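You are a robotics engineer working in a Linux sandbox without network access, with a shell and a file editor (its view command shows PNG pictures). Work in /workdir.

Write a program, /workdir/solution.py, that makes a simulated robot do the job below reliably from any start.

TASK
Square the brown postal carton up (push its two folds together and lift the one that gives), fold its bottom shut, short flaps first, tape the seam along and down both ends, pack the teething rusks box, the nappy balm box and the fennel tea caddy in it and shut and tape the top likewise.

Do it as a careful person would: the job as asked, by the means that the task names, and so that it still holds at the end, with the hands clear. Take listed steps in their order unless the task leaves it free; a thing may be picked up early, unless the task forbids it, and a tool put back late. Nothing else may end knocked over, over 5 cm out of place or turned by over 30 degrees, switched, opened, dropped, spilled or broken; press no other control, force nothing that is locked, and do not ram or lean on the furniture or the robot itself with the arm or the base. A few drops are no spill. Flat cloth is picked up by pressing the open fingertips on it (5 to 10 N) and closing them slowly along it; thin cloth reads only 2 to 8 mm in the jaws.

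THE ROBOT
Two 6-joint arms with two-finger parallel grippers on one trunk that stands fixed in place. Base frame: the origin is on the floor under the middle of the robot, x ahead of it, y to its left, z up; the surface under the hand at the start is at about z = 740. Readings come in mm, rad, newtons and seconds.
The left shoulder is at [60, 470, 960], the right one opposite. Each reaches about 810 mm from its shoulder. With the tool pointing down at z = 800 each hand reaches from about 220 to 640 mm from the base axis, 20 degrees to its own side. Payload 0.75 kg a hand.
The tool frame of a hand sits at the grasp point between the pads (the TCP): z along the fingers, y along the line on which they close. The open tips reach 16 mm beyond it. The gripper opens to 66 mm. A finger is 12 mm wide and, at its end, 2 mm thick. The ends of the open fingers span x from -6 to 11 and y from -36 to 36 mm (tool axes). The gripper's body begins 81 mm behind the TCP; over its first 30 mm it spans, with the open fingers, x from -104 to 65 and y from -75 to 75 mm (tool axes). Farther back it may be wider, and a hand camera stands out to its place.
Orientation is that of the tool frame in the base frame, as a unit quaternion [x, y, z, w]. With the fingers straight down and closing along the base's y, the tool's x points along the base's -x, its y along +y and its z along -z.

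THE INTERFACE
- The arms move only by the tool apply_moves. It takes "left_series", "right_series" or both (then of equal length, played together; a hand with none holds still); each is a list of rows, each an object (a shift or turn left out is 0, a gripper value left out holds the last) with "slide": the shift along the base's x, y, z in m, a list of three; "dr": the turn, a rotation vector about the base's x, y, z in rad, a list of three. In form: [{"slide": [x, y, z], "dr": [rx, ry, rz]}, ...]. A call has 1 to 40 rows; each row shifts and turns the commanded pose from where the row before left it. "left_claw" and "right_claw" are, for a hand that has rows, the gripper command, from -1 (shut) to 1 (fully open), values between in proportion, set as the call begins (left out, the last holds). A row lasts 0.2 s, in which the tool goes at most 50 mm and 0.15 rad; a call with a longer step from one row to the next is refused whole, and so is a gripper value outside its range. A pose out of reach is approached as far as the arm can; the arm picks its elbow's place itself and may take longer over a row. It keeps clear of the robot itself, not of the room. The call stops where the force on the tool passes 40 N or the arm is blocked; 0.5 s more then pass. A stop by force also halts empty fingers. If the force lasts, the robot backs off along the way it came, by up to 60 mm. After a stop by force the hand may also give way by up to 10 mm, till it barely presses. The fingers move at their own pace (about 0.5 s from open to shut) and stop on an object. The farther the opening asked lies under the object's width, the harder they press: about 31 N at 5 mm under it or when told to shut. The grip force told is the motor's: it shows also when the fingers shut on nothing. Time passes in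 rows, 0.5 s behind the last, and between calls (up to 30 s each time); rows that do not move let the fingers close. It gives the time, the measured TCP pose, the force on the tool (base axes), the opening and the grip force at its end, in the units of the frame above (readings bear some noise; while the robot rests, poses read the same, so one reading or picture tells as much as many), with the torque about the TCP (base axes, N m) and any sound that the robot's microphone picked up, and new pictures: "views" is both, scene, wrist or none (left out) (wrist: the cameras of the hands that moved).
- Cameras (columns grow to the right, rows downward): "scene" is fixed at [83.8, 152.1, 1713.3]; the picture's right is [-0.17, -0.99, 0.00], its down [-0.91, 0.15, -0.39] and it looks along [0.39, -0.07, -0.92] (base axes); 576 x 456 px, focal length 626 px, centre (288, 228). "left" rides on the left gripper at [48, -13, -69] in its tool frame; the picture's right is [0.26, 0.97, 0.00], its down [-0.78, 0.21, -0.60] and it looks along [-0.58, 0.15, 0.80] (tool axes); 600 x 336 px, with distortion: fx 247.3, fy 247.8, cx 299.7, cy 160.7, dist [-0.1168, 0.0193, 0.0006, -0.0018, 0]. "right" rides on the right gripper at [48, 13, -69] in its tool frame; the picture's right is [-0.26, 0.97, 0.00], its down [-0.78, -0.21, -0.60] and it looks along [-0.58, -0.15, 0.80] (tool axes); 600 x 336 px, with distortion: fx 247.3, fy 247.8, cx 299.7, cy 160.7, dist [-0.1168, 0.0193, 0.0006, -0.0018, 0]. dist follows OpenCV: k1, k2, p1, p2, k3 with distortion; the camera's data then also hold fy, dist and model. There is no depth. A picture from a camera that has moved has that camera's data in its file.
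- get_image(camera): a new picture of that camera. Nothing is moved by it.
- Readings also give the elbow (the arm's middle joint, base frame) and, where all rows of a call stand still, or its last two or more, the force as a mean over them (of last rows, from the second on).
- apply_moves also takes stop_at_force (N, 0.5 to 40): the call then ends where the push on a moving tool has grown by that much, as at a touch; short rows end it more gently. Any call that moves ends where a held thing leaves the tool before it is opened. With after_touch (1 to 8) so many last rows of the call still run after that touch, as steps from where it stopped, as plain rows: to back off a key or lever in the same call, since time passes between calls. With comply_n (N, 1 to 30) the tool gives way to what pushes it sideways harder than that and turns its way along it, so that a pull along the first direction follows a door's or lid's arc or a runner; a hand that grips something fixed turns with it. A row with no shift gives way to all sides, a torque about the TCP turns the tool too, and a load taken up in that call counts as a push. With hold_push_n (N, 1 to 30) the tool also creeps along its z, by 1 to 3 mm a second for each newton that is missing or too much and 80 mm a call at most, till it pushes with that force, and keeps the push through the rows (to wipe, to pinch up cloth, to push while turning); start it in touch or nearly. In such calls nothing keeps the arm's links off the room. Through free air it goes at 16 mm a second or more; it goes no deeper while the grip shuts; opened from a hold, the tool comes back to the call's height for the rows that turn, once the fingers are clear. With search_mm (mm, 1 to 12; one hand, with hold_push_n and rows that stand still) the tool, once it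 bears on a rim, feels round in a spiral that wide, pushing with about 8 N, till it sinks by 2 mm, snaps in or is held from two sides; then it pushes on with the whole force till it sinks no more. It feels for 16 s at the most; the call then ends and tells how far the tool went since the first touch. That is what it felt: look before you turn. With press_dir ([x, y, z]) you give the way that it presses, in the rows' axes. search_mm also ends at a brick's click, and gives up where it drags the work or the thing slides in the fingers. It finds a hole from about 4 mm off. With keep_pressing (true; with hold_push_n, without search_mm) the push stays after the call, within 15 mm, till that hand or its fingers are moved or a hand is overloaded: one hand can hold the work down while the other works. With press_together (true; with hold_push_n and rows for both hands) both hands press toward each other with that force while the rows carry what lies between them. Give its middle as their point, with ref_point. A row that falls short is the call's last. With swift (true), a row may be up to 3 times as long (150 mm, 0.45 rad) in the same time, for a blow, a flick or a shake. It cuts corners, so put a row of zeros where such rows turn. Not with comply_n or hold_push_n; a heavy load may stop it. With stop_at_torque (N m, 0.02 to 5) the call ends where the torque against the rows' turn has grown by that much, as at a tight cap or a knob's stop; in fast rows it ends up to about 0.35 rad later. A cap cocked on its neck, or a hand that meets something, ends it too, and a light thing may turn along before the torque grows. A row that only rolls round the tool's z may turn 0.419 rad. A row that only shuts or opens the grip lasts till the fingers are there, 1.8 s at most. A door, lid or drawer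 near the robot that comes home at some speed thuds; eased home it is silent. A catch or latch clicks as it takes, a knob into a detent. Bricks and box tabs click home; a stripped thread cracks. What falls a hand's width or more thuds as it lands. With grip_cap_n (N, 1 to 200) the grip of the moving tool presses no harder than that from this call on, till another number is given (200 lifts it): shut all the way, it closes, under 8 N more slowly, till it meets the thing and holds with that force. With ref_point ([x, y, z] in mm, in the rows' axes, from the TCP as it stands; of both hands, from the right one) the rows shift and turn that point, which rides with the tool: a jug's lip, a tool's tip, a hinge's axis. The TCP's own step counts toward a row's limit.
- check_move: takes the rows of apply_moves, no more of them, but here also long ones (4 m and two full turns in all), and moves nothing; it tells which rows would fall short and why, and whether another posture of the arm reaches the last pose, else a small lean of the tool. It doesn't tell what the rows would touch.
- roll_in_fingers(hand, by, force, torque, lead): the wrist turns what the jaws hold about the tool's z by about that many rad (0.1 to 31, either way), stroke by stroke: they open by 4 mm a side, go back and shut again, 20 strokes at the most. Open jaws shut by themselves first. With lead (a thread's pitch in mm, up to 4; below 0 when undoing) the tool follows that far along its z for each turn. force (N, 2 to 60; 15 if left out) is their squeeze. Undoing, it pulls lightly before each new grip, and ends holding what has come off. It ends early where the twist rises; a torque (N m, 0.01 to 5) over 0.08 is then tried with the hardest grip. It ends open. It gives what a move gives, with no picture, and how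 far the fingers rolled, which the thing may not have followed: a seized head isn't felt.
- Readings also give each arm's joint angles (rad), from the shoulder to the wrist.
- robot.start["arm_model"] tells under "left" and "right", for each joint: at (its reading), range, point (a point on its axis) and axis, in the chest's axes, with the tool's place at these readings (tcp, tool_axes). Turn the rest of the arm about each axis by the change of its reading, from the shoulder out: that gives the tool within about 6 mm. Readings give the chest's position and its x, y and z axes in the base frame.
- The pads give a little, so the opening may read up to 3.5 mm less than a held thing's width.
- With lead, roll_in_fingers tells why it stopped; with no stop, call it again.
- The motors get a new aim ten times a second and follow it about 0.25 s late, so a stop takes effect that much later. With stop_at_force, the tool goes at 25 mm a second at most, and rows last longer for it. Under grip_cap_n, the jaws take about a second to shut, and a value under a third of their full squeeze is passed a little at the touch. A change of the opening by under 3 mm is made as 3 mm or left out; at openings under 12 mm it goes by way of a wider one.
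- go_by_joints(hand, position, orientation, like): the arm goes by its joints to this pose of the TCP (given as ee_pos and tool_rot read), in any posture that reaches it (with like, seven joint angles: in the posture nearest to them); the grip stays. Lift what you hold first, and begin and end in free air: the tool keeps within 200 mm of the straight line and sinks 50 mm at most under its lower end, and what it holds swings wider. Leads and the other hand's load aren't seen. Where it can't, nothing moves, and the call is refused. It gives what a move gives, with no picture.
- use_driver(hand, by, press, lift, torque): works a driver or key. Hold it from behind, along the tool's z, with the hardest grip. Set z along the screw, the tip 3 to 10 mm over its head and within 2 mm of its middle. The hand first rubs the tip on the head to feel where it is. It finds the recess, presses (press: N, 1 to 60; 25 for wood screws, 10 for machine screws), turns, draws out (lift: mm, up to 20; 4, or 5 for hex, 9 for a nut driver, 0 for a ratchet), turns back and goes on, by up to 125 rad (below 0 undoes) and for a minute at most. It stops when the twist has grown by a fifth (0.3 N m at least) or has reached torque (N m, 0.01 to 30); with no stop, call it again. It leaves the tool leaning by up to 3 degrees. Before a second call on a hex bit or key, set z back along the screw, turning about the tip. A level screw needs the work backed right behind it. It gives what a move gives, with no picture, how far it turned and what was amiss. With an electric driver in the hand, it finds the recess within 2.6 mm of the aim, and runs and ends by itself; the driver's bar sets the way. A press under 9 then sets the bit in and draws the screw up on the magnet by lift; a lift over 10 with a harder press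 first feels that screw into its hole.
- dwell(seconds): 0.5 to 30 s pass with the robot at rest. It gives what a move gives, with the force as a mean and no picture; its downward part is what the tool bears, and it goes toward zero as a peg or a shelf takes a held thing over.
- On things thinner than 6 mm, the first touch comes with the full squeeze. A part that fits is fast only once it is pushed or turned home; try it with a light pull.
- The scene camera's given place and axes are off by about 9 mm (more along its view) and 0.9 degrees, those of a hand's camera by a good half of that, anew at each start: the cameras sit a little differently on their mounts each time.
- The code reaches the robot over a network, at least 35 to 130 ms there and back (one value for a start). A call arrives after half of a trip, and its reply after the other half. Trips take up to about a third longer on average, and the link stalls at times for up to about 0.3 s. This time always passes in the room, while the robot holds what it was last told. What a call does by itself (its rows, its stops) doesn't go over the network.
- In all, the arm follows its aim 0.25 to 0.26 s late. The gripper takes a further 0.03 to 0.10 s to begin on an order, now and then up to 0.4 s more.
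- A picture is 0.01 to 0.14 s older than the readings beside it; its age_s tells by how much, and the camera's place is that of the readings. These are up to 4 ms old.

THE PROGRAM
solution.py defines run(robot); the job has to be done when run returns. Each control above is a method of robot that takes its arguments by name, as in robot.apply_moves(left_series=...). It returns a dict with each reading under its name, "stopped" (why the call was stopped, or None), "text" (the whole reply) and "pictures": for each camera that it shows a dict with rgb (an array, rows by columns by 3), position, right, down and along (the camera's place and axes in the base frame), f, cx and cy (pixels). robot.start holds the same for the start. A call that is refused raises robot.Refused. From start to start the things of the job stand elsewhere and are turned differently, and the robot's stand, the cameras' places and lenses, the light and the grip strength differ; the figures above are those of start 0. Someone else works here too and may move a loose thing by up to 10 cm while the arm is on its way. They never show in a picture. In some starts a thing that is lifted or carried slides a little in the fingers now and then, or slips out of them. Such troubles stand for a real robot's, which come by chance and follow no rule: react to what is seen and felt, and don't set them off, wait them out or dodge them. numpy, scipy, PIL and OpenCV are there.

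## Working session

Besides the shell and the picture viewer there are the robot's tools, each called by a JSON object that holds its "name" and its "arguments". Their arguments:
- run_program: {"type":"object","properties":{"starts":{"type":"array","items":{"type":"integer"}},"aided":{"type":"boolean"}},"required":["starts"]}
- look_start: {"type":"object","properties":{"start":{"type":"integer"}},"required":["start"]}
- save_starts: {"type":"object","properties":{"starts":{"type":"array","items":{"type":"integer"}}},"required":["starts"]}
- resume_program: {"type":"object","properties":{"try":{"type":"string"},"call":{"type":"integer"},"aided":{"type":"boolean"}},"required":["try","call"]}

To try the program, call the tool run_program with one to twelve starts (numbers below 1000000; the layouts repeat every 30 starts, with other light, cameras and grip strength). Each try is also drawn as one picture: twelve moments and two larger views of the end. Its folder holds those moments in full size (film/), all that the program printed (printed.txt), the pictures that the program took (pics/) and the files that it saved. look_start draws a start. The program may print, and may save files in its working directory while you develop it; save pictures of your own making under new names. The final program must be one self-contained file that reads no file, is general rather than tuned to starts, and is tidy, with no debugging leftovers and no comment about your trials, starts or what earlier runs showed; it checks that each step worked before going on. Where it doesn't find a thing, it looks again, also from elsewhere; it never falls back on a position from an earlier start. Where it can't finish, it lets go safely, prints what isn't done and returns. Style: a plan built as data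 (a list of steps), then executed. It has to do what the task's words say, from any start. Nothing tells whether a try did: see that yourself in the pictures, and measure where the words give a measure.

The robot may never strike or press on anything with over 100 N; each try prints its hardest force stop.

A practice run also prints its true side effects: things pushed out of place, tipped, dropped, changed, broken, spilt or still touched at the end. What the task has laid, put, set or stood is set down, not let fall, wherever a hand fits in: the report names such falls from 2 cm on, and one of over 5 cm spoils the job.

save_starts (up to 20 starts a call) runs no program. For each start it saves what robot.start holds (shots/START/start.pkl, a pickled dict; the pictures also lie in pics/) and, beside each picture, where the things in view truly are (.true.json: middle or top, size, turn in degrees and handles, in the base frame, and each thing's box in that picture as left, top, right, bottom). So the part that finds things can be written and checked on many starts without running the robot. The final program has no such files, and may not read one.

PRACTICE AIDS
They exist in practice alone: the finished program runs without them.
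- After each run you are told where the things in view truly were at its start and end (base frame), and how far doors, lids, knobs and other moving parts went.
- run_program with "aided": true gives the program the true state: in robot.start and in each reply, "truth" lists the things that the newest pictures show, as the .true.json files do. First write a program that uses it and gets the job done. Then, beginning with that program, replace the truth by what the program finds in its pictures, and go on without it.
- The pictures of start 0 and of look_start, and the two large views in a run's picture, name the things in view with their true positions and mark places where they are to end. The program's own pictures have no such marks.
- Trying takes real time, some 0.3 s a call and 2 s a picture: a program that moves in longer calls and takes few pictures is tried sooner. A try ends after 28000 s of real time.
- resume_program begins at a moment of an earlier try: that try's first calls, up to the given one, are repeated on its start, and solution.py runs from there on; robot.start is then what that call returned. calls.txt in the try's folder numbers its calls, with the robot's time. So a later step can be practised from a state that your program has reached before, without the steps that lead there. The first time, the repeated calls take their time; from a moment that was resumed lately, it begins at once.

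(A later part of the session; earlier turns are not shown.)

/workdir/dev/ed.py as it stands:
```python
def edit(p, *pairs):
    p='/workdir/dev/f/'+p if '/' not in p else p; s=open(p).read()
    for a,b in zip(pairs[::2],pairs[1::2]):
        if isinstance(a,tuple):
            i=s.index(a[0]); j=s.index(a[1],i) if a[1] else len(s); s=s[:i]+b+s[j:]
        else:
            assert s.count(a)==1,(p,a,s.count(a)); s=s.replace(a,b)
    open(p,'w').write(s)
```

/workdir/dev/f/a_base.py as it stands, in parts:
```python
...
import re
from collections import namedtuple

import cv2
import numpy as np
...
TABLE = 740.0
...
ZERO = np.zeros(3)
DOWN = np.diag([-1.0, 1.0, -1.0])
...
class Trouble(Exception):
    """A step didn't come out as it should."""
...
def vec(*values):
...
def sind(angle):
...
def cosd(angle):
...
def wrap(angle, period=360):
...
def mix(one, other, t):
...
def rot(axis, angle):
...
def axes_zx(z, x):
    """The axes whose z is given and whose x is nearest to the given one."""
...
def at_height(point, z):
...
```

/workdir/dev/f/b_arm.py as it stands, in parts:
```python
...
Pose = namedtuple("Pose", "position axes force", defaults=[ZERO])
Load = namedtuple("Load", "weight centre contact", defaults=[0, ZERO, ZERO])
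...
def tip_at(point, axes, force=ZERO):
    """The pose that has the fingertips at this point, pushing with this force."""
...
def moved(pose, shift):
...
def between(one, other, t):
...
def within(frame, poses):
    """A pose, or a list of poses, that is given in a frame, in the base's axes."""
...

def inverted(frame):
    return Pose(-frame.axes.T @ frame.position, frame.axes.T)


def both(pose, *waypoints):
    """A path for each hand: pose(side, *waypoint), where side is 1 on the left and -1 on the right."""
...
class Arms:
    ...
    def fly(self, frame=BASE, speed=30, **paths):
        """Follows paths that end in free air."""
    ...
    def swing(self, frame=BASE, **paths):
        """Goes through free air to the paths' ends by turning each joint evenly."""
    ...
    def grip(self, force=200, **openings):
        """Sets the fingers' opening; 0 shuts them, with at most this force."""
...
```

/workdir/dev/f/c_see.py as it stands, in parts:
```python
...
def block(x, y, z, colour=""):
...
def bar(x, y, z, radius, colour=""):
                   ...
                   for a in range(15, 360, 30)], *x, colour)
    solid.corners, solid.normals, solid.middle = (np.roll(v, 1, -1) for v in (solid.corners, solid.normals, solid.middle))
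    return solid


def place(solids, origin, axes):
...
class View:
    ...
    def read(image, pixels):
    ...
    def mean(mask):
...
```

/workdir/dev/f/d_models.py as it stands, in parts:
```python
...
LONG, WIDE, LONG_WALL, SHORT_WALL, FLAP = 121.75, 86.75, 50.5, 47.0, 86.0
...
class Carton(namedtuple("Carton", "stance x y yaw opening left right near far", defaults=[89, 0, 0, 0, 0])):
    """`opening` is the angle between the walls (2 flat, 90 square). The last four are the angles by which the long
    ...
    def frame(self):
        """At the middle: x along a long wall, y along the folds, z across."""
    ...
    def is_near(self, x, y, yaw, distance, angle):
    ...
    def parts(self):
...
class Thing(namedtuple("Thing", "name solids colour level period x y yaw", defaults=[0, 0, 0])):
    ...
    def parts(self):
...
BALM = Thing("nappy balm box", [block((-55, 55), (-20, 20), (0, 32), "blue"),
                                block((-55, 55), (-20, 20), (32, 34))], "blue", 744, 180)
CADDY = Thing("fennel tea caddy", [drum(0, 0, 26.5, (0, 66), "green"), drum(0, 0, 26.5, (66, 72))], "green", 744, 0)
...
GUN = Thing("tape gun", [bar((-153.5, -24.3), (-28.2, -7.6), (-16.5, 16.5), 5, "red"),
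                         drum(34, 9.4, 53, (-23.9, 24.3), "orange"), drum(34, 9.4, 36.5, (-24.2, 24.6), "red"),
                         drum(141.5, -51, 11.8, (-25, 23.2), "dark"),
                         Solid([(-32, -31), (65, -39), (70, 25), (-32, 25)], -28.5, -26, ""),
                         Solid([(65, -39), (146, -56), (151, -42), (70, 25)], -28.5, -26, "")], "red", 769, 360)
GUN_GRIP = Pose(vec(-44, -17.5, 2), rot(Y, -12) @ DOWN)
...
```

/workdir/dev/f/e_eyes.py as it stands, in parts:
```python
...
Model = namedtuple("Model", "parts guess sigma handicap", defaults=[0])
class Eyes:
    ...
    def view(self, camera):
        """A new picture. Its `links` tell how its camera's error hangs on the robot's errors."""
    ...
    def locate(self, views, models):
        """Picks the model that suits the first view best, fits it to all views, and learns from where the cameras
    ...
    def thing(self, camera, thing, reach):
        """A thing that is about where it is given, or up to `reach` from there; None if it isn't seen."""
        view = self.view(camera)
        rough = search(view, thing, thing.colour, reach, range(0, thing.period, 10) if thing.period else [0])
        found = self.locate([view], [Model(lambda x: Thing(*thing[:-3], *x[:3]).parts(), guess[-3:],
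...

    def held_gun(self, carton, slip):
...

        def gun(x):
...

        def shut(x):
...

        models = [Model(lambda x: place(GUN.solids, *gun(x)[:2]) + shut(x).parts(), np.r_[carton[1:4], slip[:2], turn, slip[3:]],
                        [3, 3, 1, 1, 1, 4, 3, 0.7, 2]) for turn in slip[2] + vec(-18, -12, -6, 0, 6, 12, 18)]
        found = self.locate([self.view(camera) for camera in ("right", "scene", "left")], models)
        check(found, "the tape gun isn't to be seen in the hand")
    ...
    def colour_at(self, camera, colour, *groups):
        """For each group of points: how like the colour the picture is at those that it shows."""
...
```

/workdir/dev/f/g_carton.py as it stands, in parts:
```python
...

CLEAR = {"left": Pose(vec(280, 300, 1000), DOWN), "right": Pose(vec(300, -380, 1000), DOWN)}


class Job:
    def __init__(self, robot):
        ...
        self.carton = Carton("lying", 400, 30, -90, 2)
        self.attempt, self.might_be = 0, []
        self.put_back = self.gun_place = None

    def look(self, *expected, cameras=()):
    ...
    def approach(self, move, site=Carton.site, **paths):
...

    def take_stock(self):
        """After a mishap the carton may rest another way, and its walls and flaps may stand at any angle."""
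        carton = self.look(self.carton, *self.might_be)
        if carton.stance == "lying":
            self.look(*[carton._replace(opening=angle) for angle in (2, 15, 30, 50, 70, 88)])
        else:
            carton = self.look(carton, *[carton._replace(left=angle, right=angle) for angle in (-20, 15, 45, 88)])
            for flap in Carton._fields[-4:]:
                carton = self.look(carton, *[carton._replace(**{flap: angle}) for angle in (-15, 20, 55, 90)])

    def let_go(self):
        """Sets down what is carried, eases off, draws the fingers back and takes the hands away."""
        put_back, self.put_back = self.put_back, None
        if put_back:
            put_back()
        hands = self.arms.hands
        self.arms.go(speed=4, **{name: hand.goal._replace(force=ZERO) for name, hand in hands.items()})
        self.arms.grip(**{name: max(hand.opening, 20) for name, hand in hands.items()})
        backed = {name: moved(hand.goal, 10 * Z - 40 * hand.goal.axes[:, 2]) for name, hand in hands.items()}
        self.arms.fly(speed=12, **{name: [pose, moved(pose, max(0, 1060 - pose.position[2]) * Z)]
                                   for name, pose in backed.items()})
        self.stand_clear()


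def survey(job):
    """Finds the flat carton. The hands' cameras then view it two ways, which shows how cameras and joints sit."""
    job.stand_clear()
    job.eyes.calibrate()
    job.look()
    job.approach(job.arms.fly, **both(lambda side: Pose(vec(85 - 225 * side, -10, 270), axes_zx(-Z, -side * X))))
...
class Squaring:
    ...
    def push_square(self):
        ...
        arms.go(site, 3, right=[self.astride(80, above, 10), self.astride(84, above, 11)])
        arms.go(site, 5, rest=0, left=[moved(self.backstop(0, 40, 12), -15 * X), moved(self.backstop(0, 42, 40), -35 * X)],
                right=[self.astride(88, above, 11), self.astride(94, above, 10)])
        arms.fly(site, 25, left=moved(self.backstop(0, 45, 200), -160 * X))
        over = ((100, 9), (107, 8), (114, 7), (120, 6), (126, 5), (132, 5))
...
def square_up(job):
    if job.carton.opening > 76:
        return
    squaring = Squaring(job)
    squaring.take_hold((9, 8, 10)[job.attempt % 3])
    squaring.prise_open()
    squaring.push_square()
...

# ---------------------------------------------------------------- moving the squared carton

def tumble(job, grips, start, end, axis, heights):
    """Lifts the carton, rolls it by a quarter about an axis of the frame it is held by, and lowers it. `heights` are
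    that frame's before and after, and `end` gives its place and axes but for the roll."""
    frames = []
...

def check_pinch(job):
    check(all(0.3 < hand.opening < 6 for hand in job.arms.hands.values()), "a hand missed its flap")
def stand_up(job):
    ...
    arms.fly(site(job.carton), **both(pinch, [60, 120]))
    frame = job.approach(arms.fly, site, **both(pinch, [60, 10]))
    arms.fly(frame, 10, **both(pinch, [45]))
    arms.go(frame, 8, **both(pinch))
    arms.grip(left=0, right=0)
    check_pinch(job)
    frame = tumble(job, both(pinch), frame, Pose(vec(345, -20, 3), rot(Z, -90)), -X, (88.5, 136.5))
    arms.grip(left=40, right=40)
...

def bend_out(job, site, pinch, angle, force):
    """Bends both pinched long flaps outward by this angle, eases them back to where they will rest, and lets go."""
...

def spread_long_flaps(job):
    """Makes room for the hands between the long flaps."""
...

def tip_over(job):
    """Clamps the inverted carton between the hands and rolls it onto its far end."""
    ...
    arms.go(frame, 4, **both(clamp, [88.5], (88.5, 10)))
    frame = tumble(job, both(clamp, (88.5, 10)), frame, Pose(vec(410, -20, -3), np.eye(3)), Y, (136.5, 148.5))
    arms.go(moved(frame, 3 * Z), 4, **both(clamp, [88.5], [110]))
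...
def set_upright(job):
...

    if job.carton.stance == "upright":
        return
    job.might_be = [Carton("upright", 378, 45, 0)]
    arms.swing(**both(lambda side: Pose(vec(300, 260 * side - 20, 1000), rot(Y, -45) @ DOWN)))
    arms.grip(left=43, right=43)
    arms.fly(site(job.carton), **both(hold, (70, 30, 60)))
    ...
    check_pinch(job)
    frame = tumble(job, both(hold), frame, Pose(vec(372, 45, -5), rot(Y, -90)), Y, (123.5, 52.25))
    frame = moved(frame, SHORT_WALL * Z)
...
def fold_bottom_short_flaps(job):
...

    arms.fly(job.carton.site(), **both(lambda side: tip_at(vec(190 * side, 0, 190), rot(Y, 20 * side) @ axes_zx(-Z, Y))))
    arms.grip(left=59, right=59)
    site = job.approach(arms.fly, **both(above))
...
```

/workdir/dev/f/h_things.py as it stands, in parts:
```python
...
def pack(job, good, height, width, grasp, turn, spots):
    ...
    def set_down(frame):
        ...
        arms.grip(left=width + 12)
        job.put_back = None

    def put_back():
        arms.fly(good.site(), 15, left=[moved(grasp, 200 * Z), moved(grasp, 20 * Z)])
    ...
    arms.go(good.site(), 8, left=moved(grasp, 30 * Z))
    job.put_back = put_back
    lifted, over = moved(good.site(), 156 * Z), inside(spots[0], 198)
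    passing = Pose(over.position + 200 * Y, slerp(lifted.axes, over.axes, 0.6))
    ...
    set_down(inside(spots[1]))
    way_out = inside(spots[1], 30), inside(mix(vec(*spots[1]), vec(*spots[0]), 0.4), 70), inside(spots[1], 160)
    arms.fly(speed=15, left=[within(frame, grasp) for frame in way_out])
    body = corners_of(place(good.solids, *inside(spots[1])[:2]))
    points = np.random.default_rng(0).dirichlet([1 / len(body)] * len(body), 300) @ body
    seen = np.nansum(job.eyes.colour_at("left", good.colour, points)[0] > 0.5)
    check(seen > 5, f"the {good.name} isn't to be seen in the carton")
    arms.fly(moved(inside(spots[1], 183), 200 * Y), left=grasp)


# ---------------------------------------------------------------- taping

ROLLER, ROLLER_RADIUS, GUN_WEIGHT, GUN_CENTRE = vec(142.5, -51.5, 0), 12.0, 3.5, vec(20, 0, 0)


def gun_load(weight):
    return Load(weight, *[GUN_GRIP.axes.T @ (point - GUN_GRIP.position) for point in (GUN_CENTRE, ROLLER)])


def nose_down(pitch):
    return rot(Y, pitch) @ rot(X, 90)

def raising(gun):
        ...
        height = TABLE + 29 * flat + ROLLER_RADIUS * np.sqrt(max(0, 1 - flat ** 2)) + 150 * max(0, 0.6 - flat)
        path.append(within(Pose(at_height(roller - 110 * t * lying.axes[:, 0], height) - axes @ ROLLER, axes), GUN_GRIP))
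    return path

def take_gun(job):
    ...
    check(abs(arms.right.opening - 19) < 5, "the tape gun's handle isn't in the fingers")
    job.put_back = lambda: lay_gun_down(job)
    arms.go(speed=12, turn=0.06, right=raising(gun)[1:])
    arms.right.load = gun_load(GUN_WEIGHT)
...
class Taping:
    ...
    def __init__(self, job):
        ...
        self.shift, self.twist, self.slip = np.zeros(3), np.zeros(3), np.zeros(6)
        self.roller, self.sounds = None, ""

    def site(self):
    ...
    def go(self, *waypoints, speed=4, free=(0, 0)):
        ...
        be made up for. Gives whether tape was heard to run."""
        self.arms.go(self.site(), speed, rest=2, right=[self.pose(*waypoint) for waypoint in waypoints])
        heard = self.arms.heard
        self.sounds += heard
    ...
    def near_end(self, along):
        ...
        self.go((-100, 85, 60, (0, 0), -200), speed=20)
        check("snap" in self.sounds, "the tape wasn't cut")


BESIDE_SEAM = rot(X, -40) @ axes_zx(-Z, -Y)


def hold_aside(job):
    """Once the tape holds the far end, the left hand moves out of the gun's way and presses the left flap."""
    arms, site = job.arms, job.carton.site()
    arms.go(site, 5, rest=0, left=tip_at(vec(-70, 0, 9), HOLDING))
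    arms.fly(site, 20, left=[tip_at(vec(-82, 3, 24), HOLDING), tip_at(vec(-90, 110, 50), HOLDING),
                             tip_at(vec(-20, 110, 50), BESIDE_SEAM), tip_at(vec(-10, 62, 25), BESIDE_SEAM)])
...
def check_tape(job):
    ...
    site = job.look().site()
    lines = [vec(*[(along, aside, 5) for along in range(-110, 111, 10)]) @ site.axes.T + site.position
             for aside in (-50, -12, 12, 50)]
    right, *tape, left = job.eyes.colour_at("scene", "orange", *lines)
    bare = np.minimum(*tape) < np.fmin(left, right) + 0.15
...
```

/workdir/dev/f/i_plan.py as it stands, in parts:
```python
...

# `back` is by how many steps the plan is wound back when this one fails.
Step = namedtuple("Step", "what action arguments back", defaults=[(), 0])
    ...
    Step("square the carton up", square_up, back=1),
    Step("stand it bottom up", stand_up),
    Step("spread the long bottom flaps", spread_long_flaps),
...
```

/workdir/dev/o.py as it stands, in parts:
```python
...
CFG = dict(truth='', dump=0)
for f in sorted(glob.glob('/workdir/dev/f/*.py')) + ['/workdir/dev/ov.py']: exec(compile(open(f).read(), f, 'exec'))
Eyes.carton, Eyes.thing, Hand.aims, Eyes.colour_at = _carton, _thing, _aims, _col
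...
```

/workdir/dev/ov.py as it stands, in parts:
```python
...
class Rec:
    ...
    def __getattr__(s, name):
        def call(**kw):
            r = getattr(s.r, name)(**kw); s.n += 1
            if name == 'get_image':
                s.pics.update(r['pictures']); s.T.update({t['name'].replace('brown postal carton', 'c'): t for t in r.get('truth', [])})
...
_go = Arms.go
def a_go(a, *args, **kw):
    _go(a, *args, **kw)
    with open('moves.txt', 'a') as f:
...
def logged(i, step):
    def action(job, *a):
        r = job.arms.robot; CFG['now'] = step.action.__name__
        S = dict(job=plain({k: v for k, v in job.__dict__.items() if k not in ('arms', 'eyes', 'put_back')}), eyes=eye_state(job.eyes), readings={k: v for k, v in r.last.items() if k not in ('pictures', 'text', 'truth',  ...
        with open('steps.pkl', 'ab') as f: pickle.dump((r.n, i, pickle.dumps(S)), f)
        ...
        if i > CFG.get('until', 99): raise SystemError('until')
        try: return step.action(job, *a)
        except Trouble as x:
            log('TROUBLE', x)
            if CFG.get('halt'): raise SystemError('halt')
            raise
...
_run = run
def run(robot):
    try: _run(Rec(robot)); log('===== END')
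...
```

View /workdir/pics/a.png

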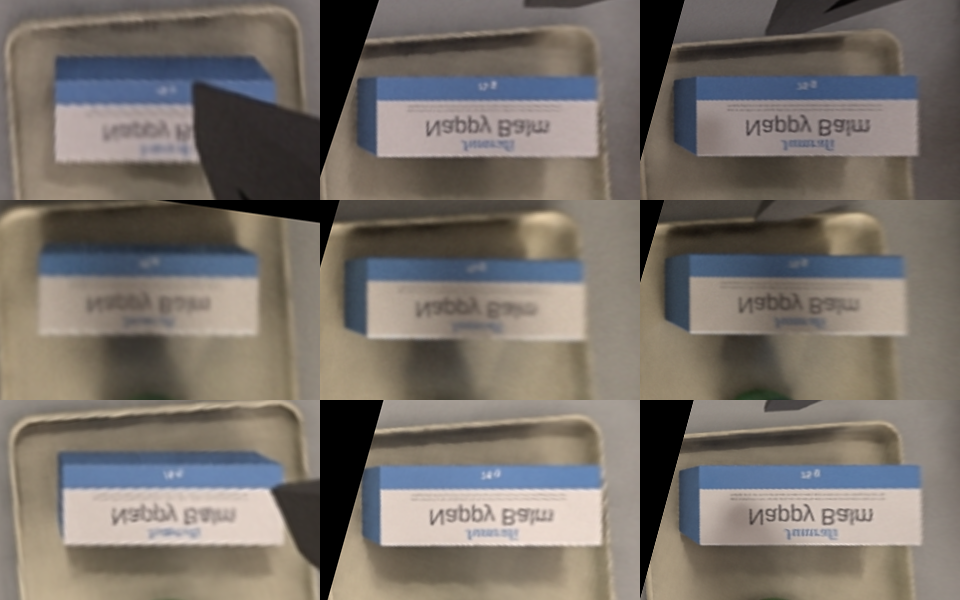

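```bash
cd /workdir; cat > /tmp/e.py <<'EOF'
exec(open('dev/ed.py').read())
edit('d_models.py', '''                                block((-55, 55), (-20, 20), (32, 34))], "blue", 744, 180)''',
'''                                block((-55, 55), (-20, -8), (32, 34), "blue"),
                                block((-55, 55), (-8, 20), (32, 34))], "blue", 744, 180)''')
edit('e_eyes.py', 'range(0, thing.period, 10) if thing.period else [0])', 'range(-thing.period // 2, thing.period // 2 + 1, 10))',
('        models = [Model(lambda x: place(GUN', '        found = self.locate([self.view(camera) for camera in ("right"'),
'''        def parts(x):
            return place(GUN.solids, *gun(x)[:2]) + shut(x).parts()

        models = [Model(parts, np.r_[carton[1:4], slip + [0, 0, turn, 0, 0, 0]], [3, 3, 1, 1, 1, 4, 3, 0.7, 2])
                  for turn in range(-18, 19, 6)]
''')
edit('c_see.py', '''    solid.corners, solid.normals, solid.middle = (np.roll(v, 1, -1) for v in (solid.corners, solid.normals, solid.middle))
''', '''    solid.corners, solid.normals = np.roll(solid.corners, 1, 1), np.roll(solid.normals, 1, 1)
    solid.middle = solid.corners.mean(0)
''')
edit('g_carton.py', ('    def take_stock(self):', 'def survey(job):'), '''    def take_stock(self):
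        """After a mishap the carton may rest another way, and its walls and flaps may stand at any angle."""
        carton = self.carton
        if carton.stance == "lying":
            others = [carton._replace(opening=angle) for angle in (2, 15, 30, 50, 70, 88)]
        else:
            others = [carton._replace(left=angle, right=angle) for angle in (-20, 15, 45, 88)]
        carton = self.look(carton, *others, *self.might_be)
        for flap in Carton._fields[-4:] if carton.stance != "lying" else ():
            carton = self.look(carton, *[carton._replace(**{flap: angle}) for angle in (-15, 20, 55, 90)])

    def put_back(self):
        """Returns what is still in the fingers to where it came from."""
        carried, self.carried = self.carried, None
        if carried and self.arms.hands[carried.hand].opening > 10:
            carried.put_back()

    def let_go(self):
        """Eases off, draws the fingers back and takes the hands away."""
        hands = self.arms.hands
        self.arms.right.load = Load()
        self.arms.go(speed=4, **{name: hand.goal._replace(force=ZERO) for name, hand in hands.items()})
        self.arms.grip(**{name: max(hand.opening, 20) for name, hand in hands.items()})
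        backed = {name: moved(hand.goal, 10 * Z - 40 * hand.goal.axes[:, 2]) for name, hand in hands.items()}
        self.arms.fly(speed=12, **{name: [pose, moved(pose, max(0, 1020 - pose.position[2]) * Z)]
                                   for name, pose in backed.items()})


''',
'''        self.put_back = self.gun_place = None
''', '''        self.carried = self.gun_place = None
''',
'''CLEAR = {"left": Pose(vec(280, 300, 1000), DOWN), "right": Pose(vec(300, -380, 1000), DOWN)}
''', '''CLEAR = {"left": Pose(vec(280, 300, 1000), DOWN), "right": Pose(vec(300, -380, 1000), DOWN)}

Carried = namedtuple("Carried", "hand put_back")
''',
'''        arms.go(site, 5, rest=0, left=[moved(self.backstop(0, 40, 12), -15 * X), moved(self.backstop(0, 42, 40), -35 * X)],
                right=[self.astride(88, above, 11), self.astride(94, above, 10)])
''', '''        arms.go(site, 5, rest=0, right=[self.astride(88, above, 11), self.astride(94, above, 10)],
                left=[moved(self.backstop(0, 40, 12), -15 * X), moved(self.backstop(0, 42, 40), -35 * X)])
''',
'''    if job.carton.opening > 76:
        return
    squaring = Squaring(job)
''', '''    if job.carton.opening > 76:
        return
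    squaring = Squaring(job)
    job.might_be = [Carton("lying", *SQUARING_PLACE, angle) for angle in (30, 50, 70, 88)]
''',
'''    frame = job.approach(arms.fly, site, **both(pinch, [60, 10]))
''', '''    frame = job.approach(arms.fly, site, **both(pinch, [60, 10]))
    check(job.carton.opening > 76, "the carton isn't square")
''',
('def tumble(job', 'def check_pinch'), '''def tumble(job, grips, start, end, axis, heights, over):
    """Lifts the carton, rolls it by a quarter about an axis of the frame it is held by, and lowers it. `heights` are
    that frame's before and after, and `end` gives its place and axes but for the roll; it stops `over` that."""
    frames = []
    for t in np.linspace(0, 1, 11):
        position, axes, _ = between(start, end, t)
        height = TABLE + heights[0] * cosd(90 * t) + heights[1] * sind(90 * t) + 18
        frames.append(Pose(at_height(position, height), axes @ rot(axis, 90 * t)))
    job.arms.go(speed=11, turn=0.06, **carried(grips, frames))
    down = moved(frames[-1], (over - 18) * Z)
    job.arms.go(down, 4, **grips)
    return down


''',
'Pose(vec(345, -20, 3), rot(Z, -90)), -X, (88.5, 136.5))', 'Pose(vec(345, -20, 0), rot(Z, -90)), -X, (88.5, 136.5), 3)',
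'Pose(vec(410, -20, -3), np.eye(3)), Y, (136.5, 148.5))', 'Pose(vec(410, -20, 0), np.eye(3)), Y, (136.5, 148.5), -3)',
'Pose(vec(372, 45, -5), rot(Y, -90)), Y, (123.5, 52.25))', 'Pose(vec(372, 45, 0), rot(Y, -90)), Y, (123.5, 52.25), -5)',
('def spread_long_flaps(job):', 'def tip_over(job):'), '''def spread_long_flaps(job, holds=ACROSS, angle=34, force=4):
    """Makes room for the hands between the long flaps."""
    arms, pinch = job.arms, long_pinch(holds)
    angles = long_angles(job.carton)
    if max(angles.values()) < -0.3 * angle:
        return
    arms.grip(left=40, right=40)
    arms.fly(job.carton.site(), **both(pinch, (angles, 110)))
    site = job.approach(arms.fly, **both(pinch, (angles, 55)))
    arms.fly(site, 10, **both(pinch, [angles]))
    arms.grip(left=0, right=0)
    check_pinch(job)
    rest = bend_out(job, site, pinch, angle, force)
    arms.fly(site, 20, **both(pinch, (0, 120)))
    carton = job.look(job.carton._replace(left=rest, right=rest))
    check(max(carton.left, carton.right) < -4, "the long flaps didn't stay spread")


def slide(job, x, y, yaw, holds=ALONG):
    """Slides the standing carton to this place by its long flaps, and again if it ends up too far off."""
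    arms = job.arms
    for _ in range(3):
        if job.carton.is_near(x, y, yaw, 9, 4):
            return
        holds = holds if abs(wrap(job.carton.yaw - yaw)) > 40 else ALONG
        pinch, angles = long_pinch(holds), long_angles(job.carton)
        arms.grip(left=40, right=40)
        arms.swing(job.carton.site(), **both(pinch, (angles, 90 if holds is ALONG else 62)))
        site = job.approach(arms.fly, **both(pinch, (angles, 55)))
        arms.fly(site, 10, **both(pinch, [angles]))
        arms.grip(left=0, right=0)
        check_pinch(job)
        goal = job.carton._replace(x=x, y=y, yaw=yaw)
        job.might_be = [goal, goal._replace(yaw=(job.carton.yaw + yaw) / 2)]
        frames = [between(site, goal.site(), t) for t in np.linspace(0, 1, 10)]
        arms.go(speed=11, turn=0.08, rest=2, **carried(both(pinch, [angles]), frames))
        arms.grip(left=40, right=40)
        arms.fly(goal.site(), 20, **both(pinch, (angles, 70 if holds is ALONG else 50)))
        job.look(goal)
    check(job.carton.is_near(x, y, yaw, 15, 6), "the carton didn't slide into place")


''',
'''def bend_out(job''', '''def long_angles(carton):
    return {1: np.clip(carton.left, -30, 20), -1: np.clip(carton.right, -30, 20)}


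def bend_out(job''',
'''    if job.carton.stance == "upright":
        return
    job.might_be = [Carton("upright", 378, 45, 0)]
''', '''    if job.carton.stance == "upright":
        spread_long_flaps(job, ALONG, 52, 0)
        return slide(job, *PACKING_PLACE)
    job.might_be = [Carton("upright", *PACKING_PLACE)]
''',
'''# ---------------------------------------------------------------- moving the squared carton
''', '''# ---------------------------------------------------------------- moving the squared carton

PACKING_PLACE = (378, 45, 0)

''',
'''    arms.fly(job.carton.site(), **both(lambda side: tip_at(vec(190 * side, 0, 190), rot(Y, 20 * side) @ axes_zx(-Z, Y))))
''', '''    def on_the_way(side):
        return tip_at(vec(190 * side, 0, 190), rot(Y, 20 * side) @ axes_zx(-Z, Y))

    arms.fly(job.carton.site(), **both(on_the_way))
''')
edit('h_things.py', '''        job.put_back = None

    def put_back():''', '''        job.carried = None

    def put_back():''',
'''    job.put_back = put_back
''', '''    job.carried = Carried("left", put_back)
''',
('    way_out = inside(spots[1], 30)', '# ---------------------------------------------------------------- taping'), '''    way_out = inside(spots[1], 30), inside(mix(vec(*spots[1]), vec(*spots[0]), 0.4), 70), inside(spots[1], 160)
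    arms.fly(speed=15, left=[within(frame, grasp) for frame in way_out])
    seen = shows_in_carton(job, good)
    arms.fly(moved(inside(spots[1], 183), 200 * Y), left=grasp)
    check(seen, f"the {good.name} isn't to be seen in the carton")


def shows_in_carton(job, good):
    """Whether the left camera, which is over the carton, sees the good's colour in it, if need be from aside."""
    site, pose = job.carton.site(), job.arms.left.goal
    floor = [(along, aside, -75) for along in range(-112, 113, 4) for aside in range(-76, 77, 4)]
    for shift in (55 * X, -45 * X, None):
        if np.nansum(job.eyes.colour_at("left", good.colour, points_in(site, floor))[0] > 0.5) > 6:
            return True
        if shift is not None:
            job.arms.fly(left=moved(pose, shift + 20 * Z))
    return False


''',
'''    job.put_back = lambda: lay_gun_down(job)
''', '''    job.carried = Carried("right", lambda: lay_gun_down(job))
''',
'''    job.put_back = None
    arms.go(speed=20''', '''    job.carried = None
    arms.go(speed=20''',
'''        path.append(within(Pose(at_height(roller - 110 * t * lying.axes[:, 0], height) - axes @ ROLLER, axes), GUN_GRIP))
''', '''        nose = at_height(roller - 110 * t * lying.axes[:, 0], height)
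        path.append(within(Pose(nose - axes @ ROLLER, axes), GUN_GRIP))
''',
'''        check("snap" in self.sounds, "the tape wasn't cut")
''', '''        check("snap" in self.sounds, "the tape wasn't cut")

    def break_off(self):
        """Takes the gun off the carton from wherever it is, which cuts the tape, and lays it down."""
        along, above, pitch = self.last[:3]
        if abs(along) > LONG and above < 20:
            along = 160 * np.sign(along)
        way = (*self.last[:3],), (along, above, pitch), (along, 80, mix(pitch, 60, 0.6)), (along, 85, 60, (0, 0), -200)
        self.arms.go(self.site(), 8, right=[self.pose(*waypoint) for waypoint in way])
        lay_gun_down(self.job)
''',
'''        self.roller, self.sounds = None, ""
''', '''        self.roller, self.last, self.sounds = None, None, ""
        job.carried = Carried("right", self.break_off)
''',
'''        self.arms.go(self.site(), speed, rest=2, right=[self.pose(*waypoint) for waypoint in waypoints])
''', '''        self.last = waypoints[-1]
        self.arms.go(self.site(), speed, rest=2, right=[self.pose(*waypoint) for waypoint in waypoints])
''',
'''    lines = [vec(*[(along, aside, 5) for along in range(-110, 111, 10)]) @ site.axes.T + site.position
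             for aside in (-50, -12, 12, 50)]
''', '''    lines = [points_in(site, [(along, aside, 5) for along in range(-110, 111, 10)]) for aside in (-50, -12, 12, 50)]
''')
edit('b_arm.py', '''def inverted(frame):''', '''def points_in(frame, points):
    return frame.position + np.asarray(points) @ frame.axes.T


def inverted(frame):''')
edit('i_plan.py', ('def run(robot):', ''), '''def succeeds(job, steps):
    """Carries out the steps. After a mishap it frees the hands and looks how things stand."""
    try:
        for step in steps:
            step.action(job, *step.arguments)
            job.might_be = []
        return True
    except job.mishaps as mishap:
        print(f"Trying to {step.what}: {mishap}.")
    for remedy in (job.put_back, job.let_go, job.stand_clear, job.take_stock):
        try:
            remedy()
        except job.mishaps as mishap:
            print(f"After that: {mishap}.")
    return False


def run(robot):
    job = Job(robot)
    for index, step in enumerate(PLAN):
        for job.attempt in range(ATTEMPTS):
            if succeeds(job, PLAN[index - (step.back if job.attempt else 0):index + 1]):
                break
        else:
            print("Not done:", "; ".join(step.what for step in PLAN[index:]))
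            return
    print("The carton is packed and taped.")
''', '''# `back` is by how many steps the plan is wound back when this one fails.''', '''# `back` is how many of the steps before it are done over when a step is tried again.''',
'Step("stand it bottom up", stand_up),', 'Step("stand it bottom up", stand_up, back=1),')
edit('g_carton.py', '''        self.attempt, self.might_be = 0, []
''', '''        self.mishaps = Trouble, robot.Refused
        self.attempt, self.might_be = 0, []
''')
edit('/workdir/dev/ov.py', "('arms', 'eyes', 'put_back')", "('arms', 'eyes', 'put_back', 'carried', 'mishaps')",
"            r = getattr(s.r, name)(**kw); s.n += 1\n", "            if CFG.get('boom') == s.n and name != 'get_image': CFG['boom'] = None; raise Trouble('injected')\n            r = getattr(s.r, name)(**kw); s.n += 1\n            if CFG.get('boom') == s.n - 1: CFG['boom'] = s.n\n",
"        try: return step.action(job, *a)\n", '''        F = CFG.setdefault('faults', dict(tuple(map(int, f.split(':'))) for f in str(CFG.get('fault', '99:0')).split(',')))
        CFG['boom'] = r.n + F.pop(i) if i in F else None
        try: return step.action(job, *a)
''')
EOF
python3 /tmp/e.py; awk 'length>120{print FILENAME": "FNR}' dev/f/*.py; grep -n "put_back" dev/f/*.py; python3 dev/rp.py 082_start36 v=t | tail -16; grep "=====" runs/082_start36/log.txt | awk '{printf "%s:%s:%s ", $2,$3,$5}'
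```

```text
dev/f/g_carton.py:5:Carried = namedtuple("Carried", "hand put_back")
dev/f/g_carton.py:44:    def put_back(self):
dev/f/g_carton.py:48:            carried.put_back()
dev/f/h_things.py:53:    def put_back():
dev/f/h_things.py:66:    job.carried = Carried("left", put_back)
dev/f/i_plan.py:42:    for remedy in (job.put_back, job.let_go, job.stand_clear, job.take_stock):
152 tape_seam 1 [ 2 -3  0]
307 pack 1 [13 -4  0]
309 pack 1 [ 7 -3  0]
311 pack 1 [ 7 -2  0]
329 pack 1 [10 -2  1]
331 pack 1 [ 8 -1  0]
333 pack 1 [11 -2 -1]
335 pack 1 [ 8 -4  0]
337 pack 1 [ 7 -3  0]
355 pack 1 [12 -2  0]
357 pack 1 [ 8 -2  0]
359 pack 1 [ 7 -1  0]
082_start36 miss [] 1.8s dq [ 0.4 -0.1 -0.1 -0.4 -1.8 -2.6] [-0.8 -0.1  0.   1.6  0.  -0.8]
  carton rms [2.2 3.3 0.4 0.6 2.1 3.  1.5 1.6] max [ 4  8  1  2  6 11  4  5] at [  9 293   9 293 279 279 145 272]
  thing rms [8.3 2.5 0.4] max [13  4  1] at [307 307 333]
  held rms [1.7 0.9 2.4 0.7 0.5 0.9] max [4 2 4 1 1 2] at [208 185 241 253 177 261]
0:survey:0 1:drag_into_reach:13 2:square_up:28 3:stand_up:73 4:spread_long_flaps:88 5:fold_bottom_short_flaps:102 6:slide:116 7:fold_bottom_long_flaps:128 8:hold_shut:135 9:tape_seam:145 10:tip_over:273 11:set_upright:286 12:pack:304 13:pack:326 14:pack:352 
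```

```bash
cd /workdir; cat > /tmp/e.py <<'EOF'
exec(open('dev/ed.py').read())
edit('/workdir/dev/ov.py', "            if CFG.get('boom') == s.n and name != 'get_image': CFG['boom'] = None; raise Trouble('injected')\n            r = getattr(s.r, name)(**kw); s.n += 1\n            if CFG.get('boom') == s.n - 1: CFG['boom'] = s.n\n", "            r = getattr(s.r, name)(**kw); s.n += 1\n",
"    _go(a, *args, **kw)\n", "    if CFG.get('boom') and a.robot.n >= CFG['boom']: CFG['boom'] = None; raise Trouble('injected')\n    _go(a, *args, **kw)\n",
"        F = CFG.setdefault('faults', dict(tuple(map(int, f.split(':'))) for f in str(CFG.get('fault', '99:0')).split(',')))\n",
"        K = str(CFG.get('fault', '99:0')).split('/'); K = K[int(r.start['left_ee_pos'][0] * 10) % len(K)] if 'faults' not in CFG else '99:0'\n        F = CFG.setdefault('faults', dict(tuple(map(int, f.split(':'))) for f in K.split(',')))\n",
"            log('TROUBLE', x)\n", "            log('TROUBLE', x); CFG['boom'] = None\n")
edit('g_carton.py', ('        carried, self.carried = self.carried, None', '    def let_go'), '''        for _ in range(3):
            if self.carried and self.arms.hands[self.carried.hand].opening > 10:
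                with suppress(*self.mishaps):
                    self.carried.put_back()
        self.carried = None

''',
'''    if max(angles.values()) < -0.3 * angle:''', '''    if job.attempt and max(angles.values()) < -0.3 * angle:''',
'''    site = job.approach(arms.fly, **both(pinch, (angles, 55)))
    arms.fly(site, 10, **both(pinch, [angles]))
    arms.grip(left=0, right=0)
    check_pinch(job)
    rest =''', '''    site = take_long_flaps(job, pinch)
    rest =''',
'''        site = job.approach(arms.fly, **both(pinch, (angles, 55)))
        arms.fly(site, 10, **both(pinch, [angles]))
        arms.grip(left=0, right=0)
        check_pinch(job)
''', '''        site, angles = take_long_flaps(job, pinch), long_angles(job.carton)
''',
'''def bend_out(job''', '''def take_long_flaps(job, pinch):
    arms = job.arms
    site = job.approach(arms.fly, **both(pinch, (long_angles(job.carton), 55)))
    arms.fly(site, 10, **both(pinch, [long_angles(job.carton)]))
    arms.grip(left=0, right=0)
    check_pinch(job)
    return site


def bend_out(job''')
edit('a_base.py', 'from collections import namedtuple\n', 'from collections import namedtuple\nfrom contextlib import suppress\n')
edit('h_things.py', '''    job.carried = None
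    arms.go(speed=20''', '''    job.carried = Carried("right", lambda: lay_gun_down(job))
    arms.go(speed=20''', '''    arms.right.load = Load()
    arms.grip(right=53)
''', '''    arms.right.load, job.carried = Load(), None
    arms.grip(right=53)
''',
('        if abs(along) > LONG and above < 20:', '        lay_gun_down(self.job)'), '''        along, above = (160 * np.sign(along), above) if abs(along) > LONG else (along, max(above, 20))
        way = (along, above, pitch), (along, 80, mix(pitch, 60, 0.6)), (along, 85, 60, (0, 0), -200)
        self.arms.go(self.site(), 8, right=[self.pose(*waypoint) for waypoint in way])
''')
EOF
python3 /tmp/e.py; dev/B
```

```text
(no output)
```

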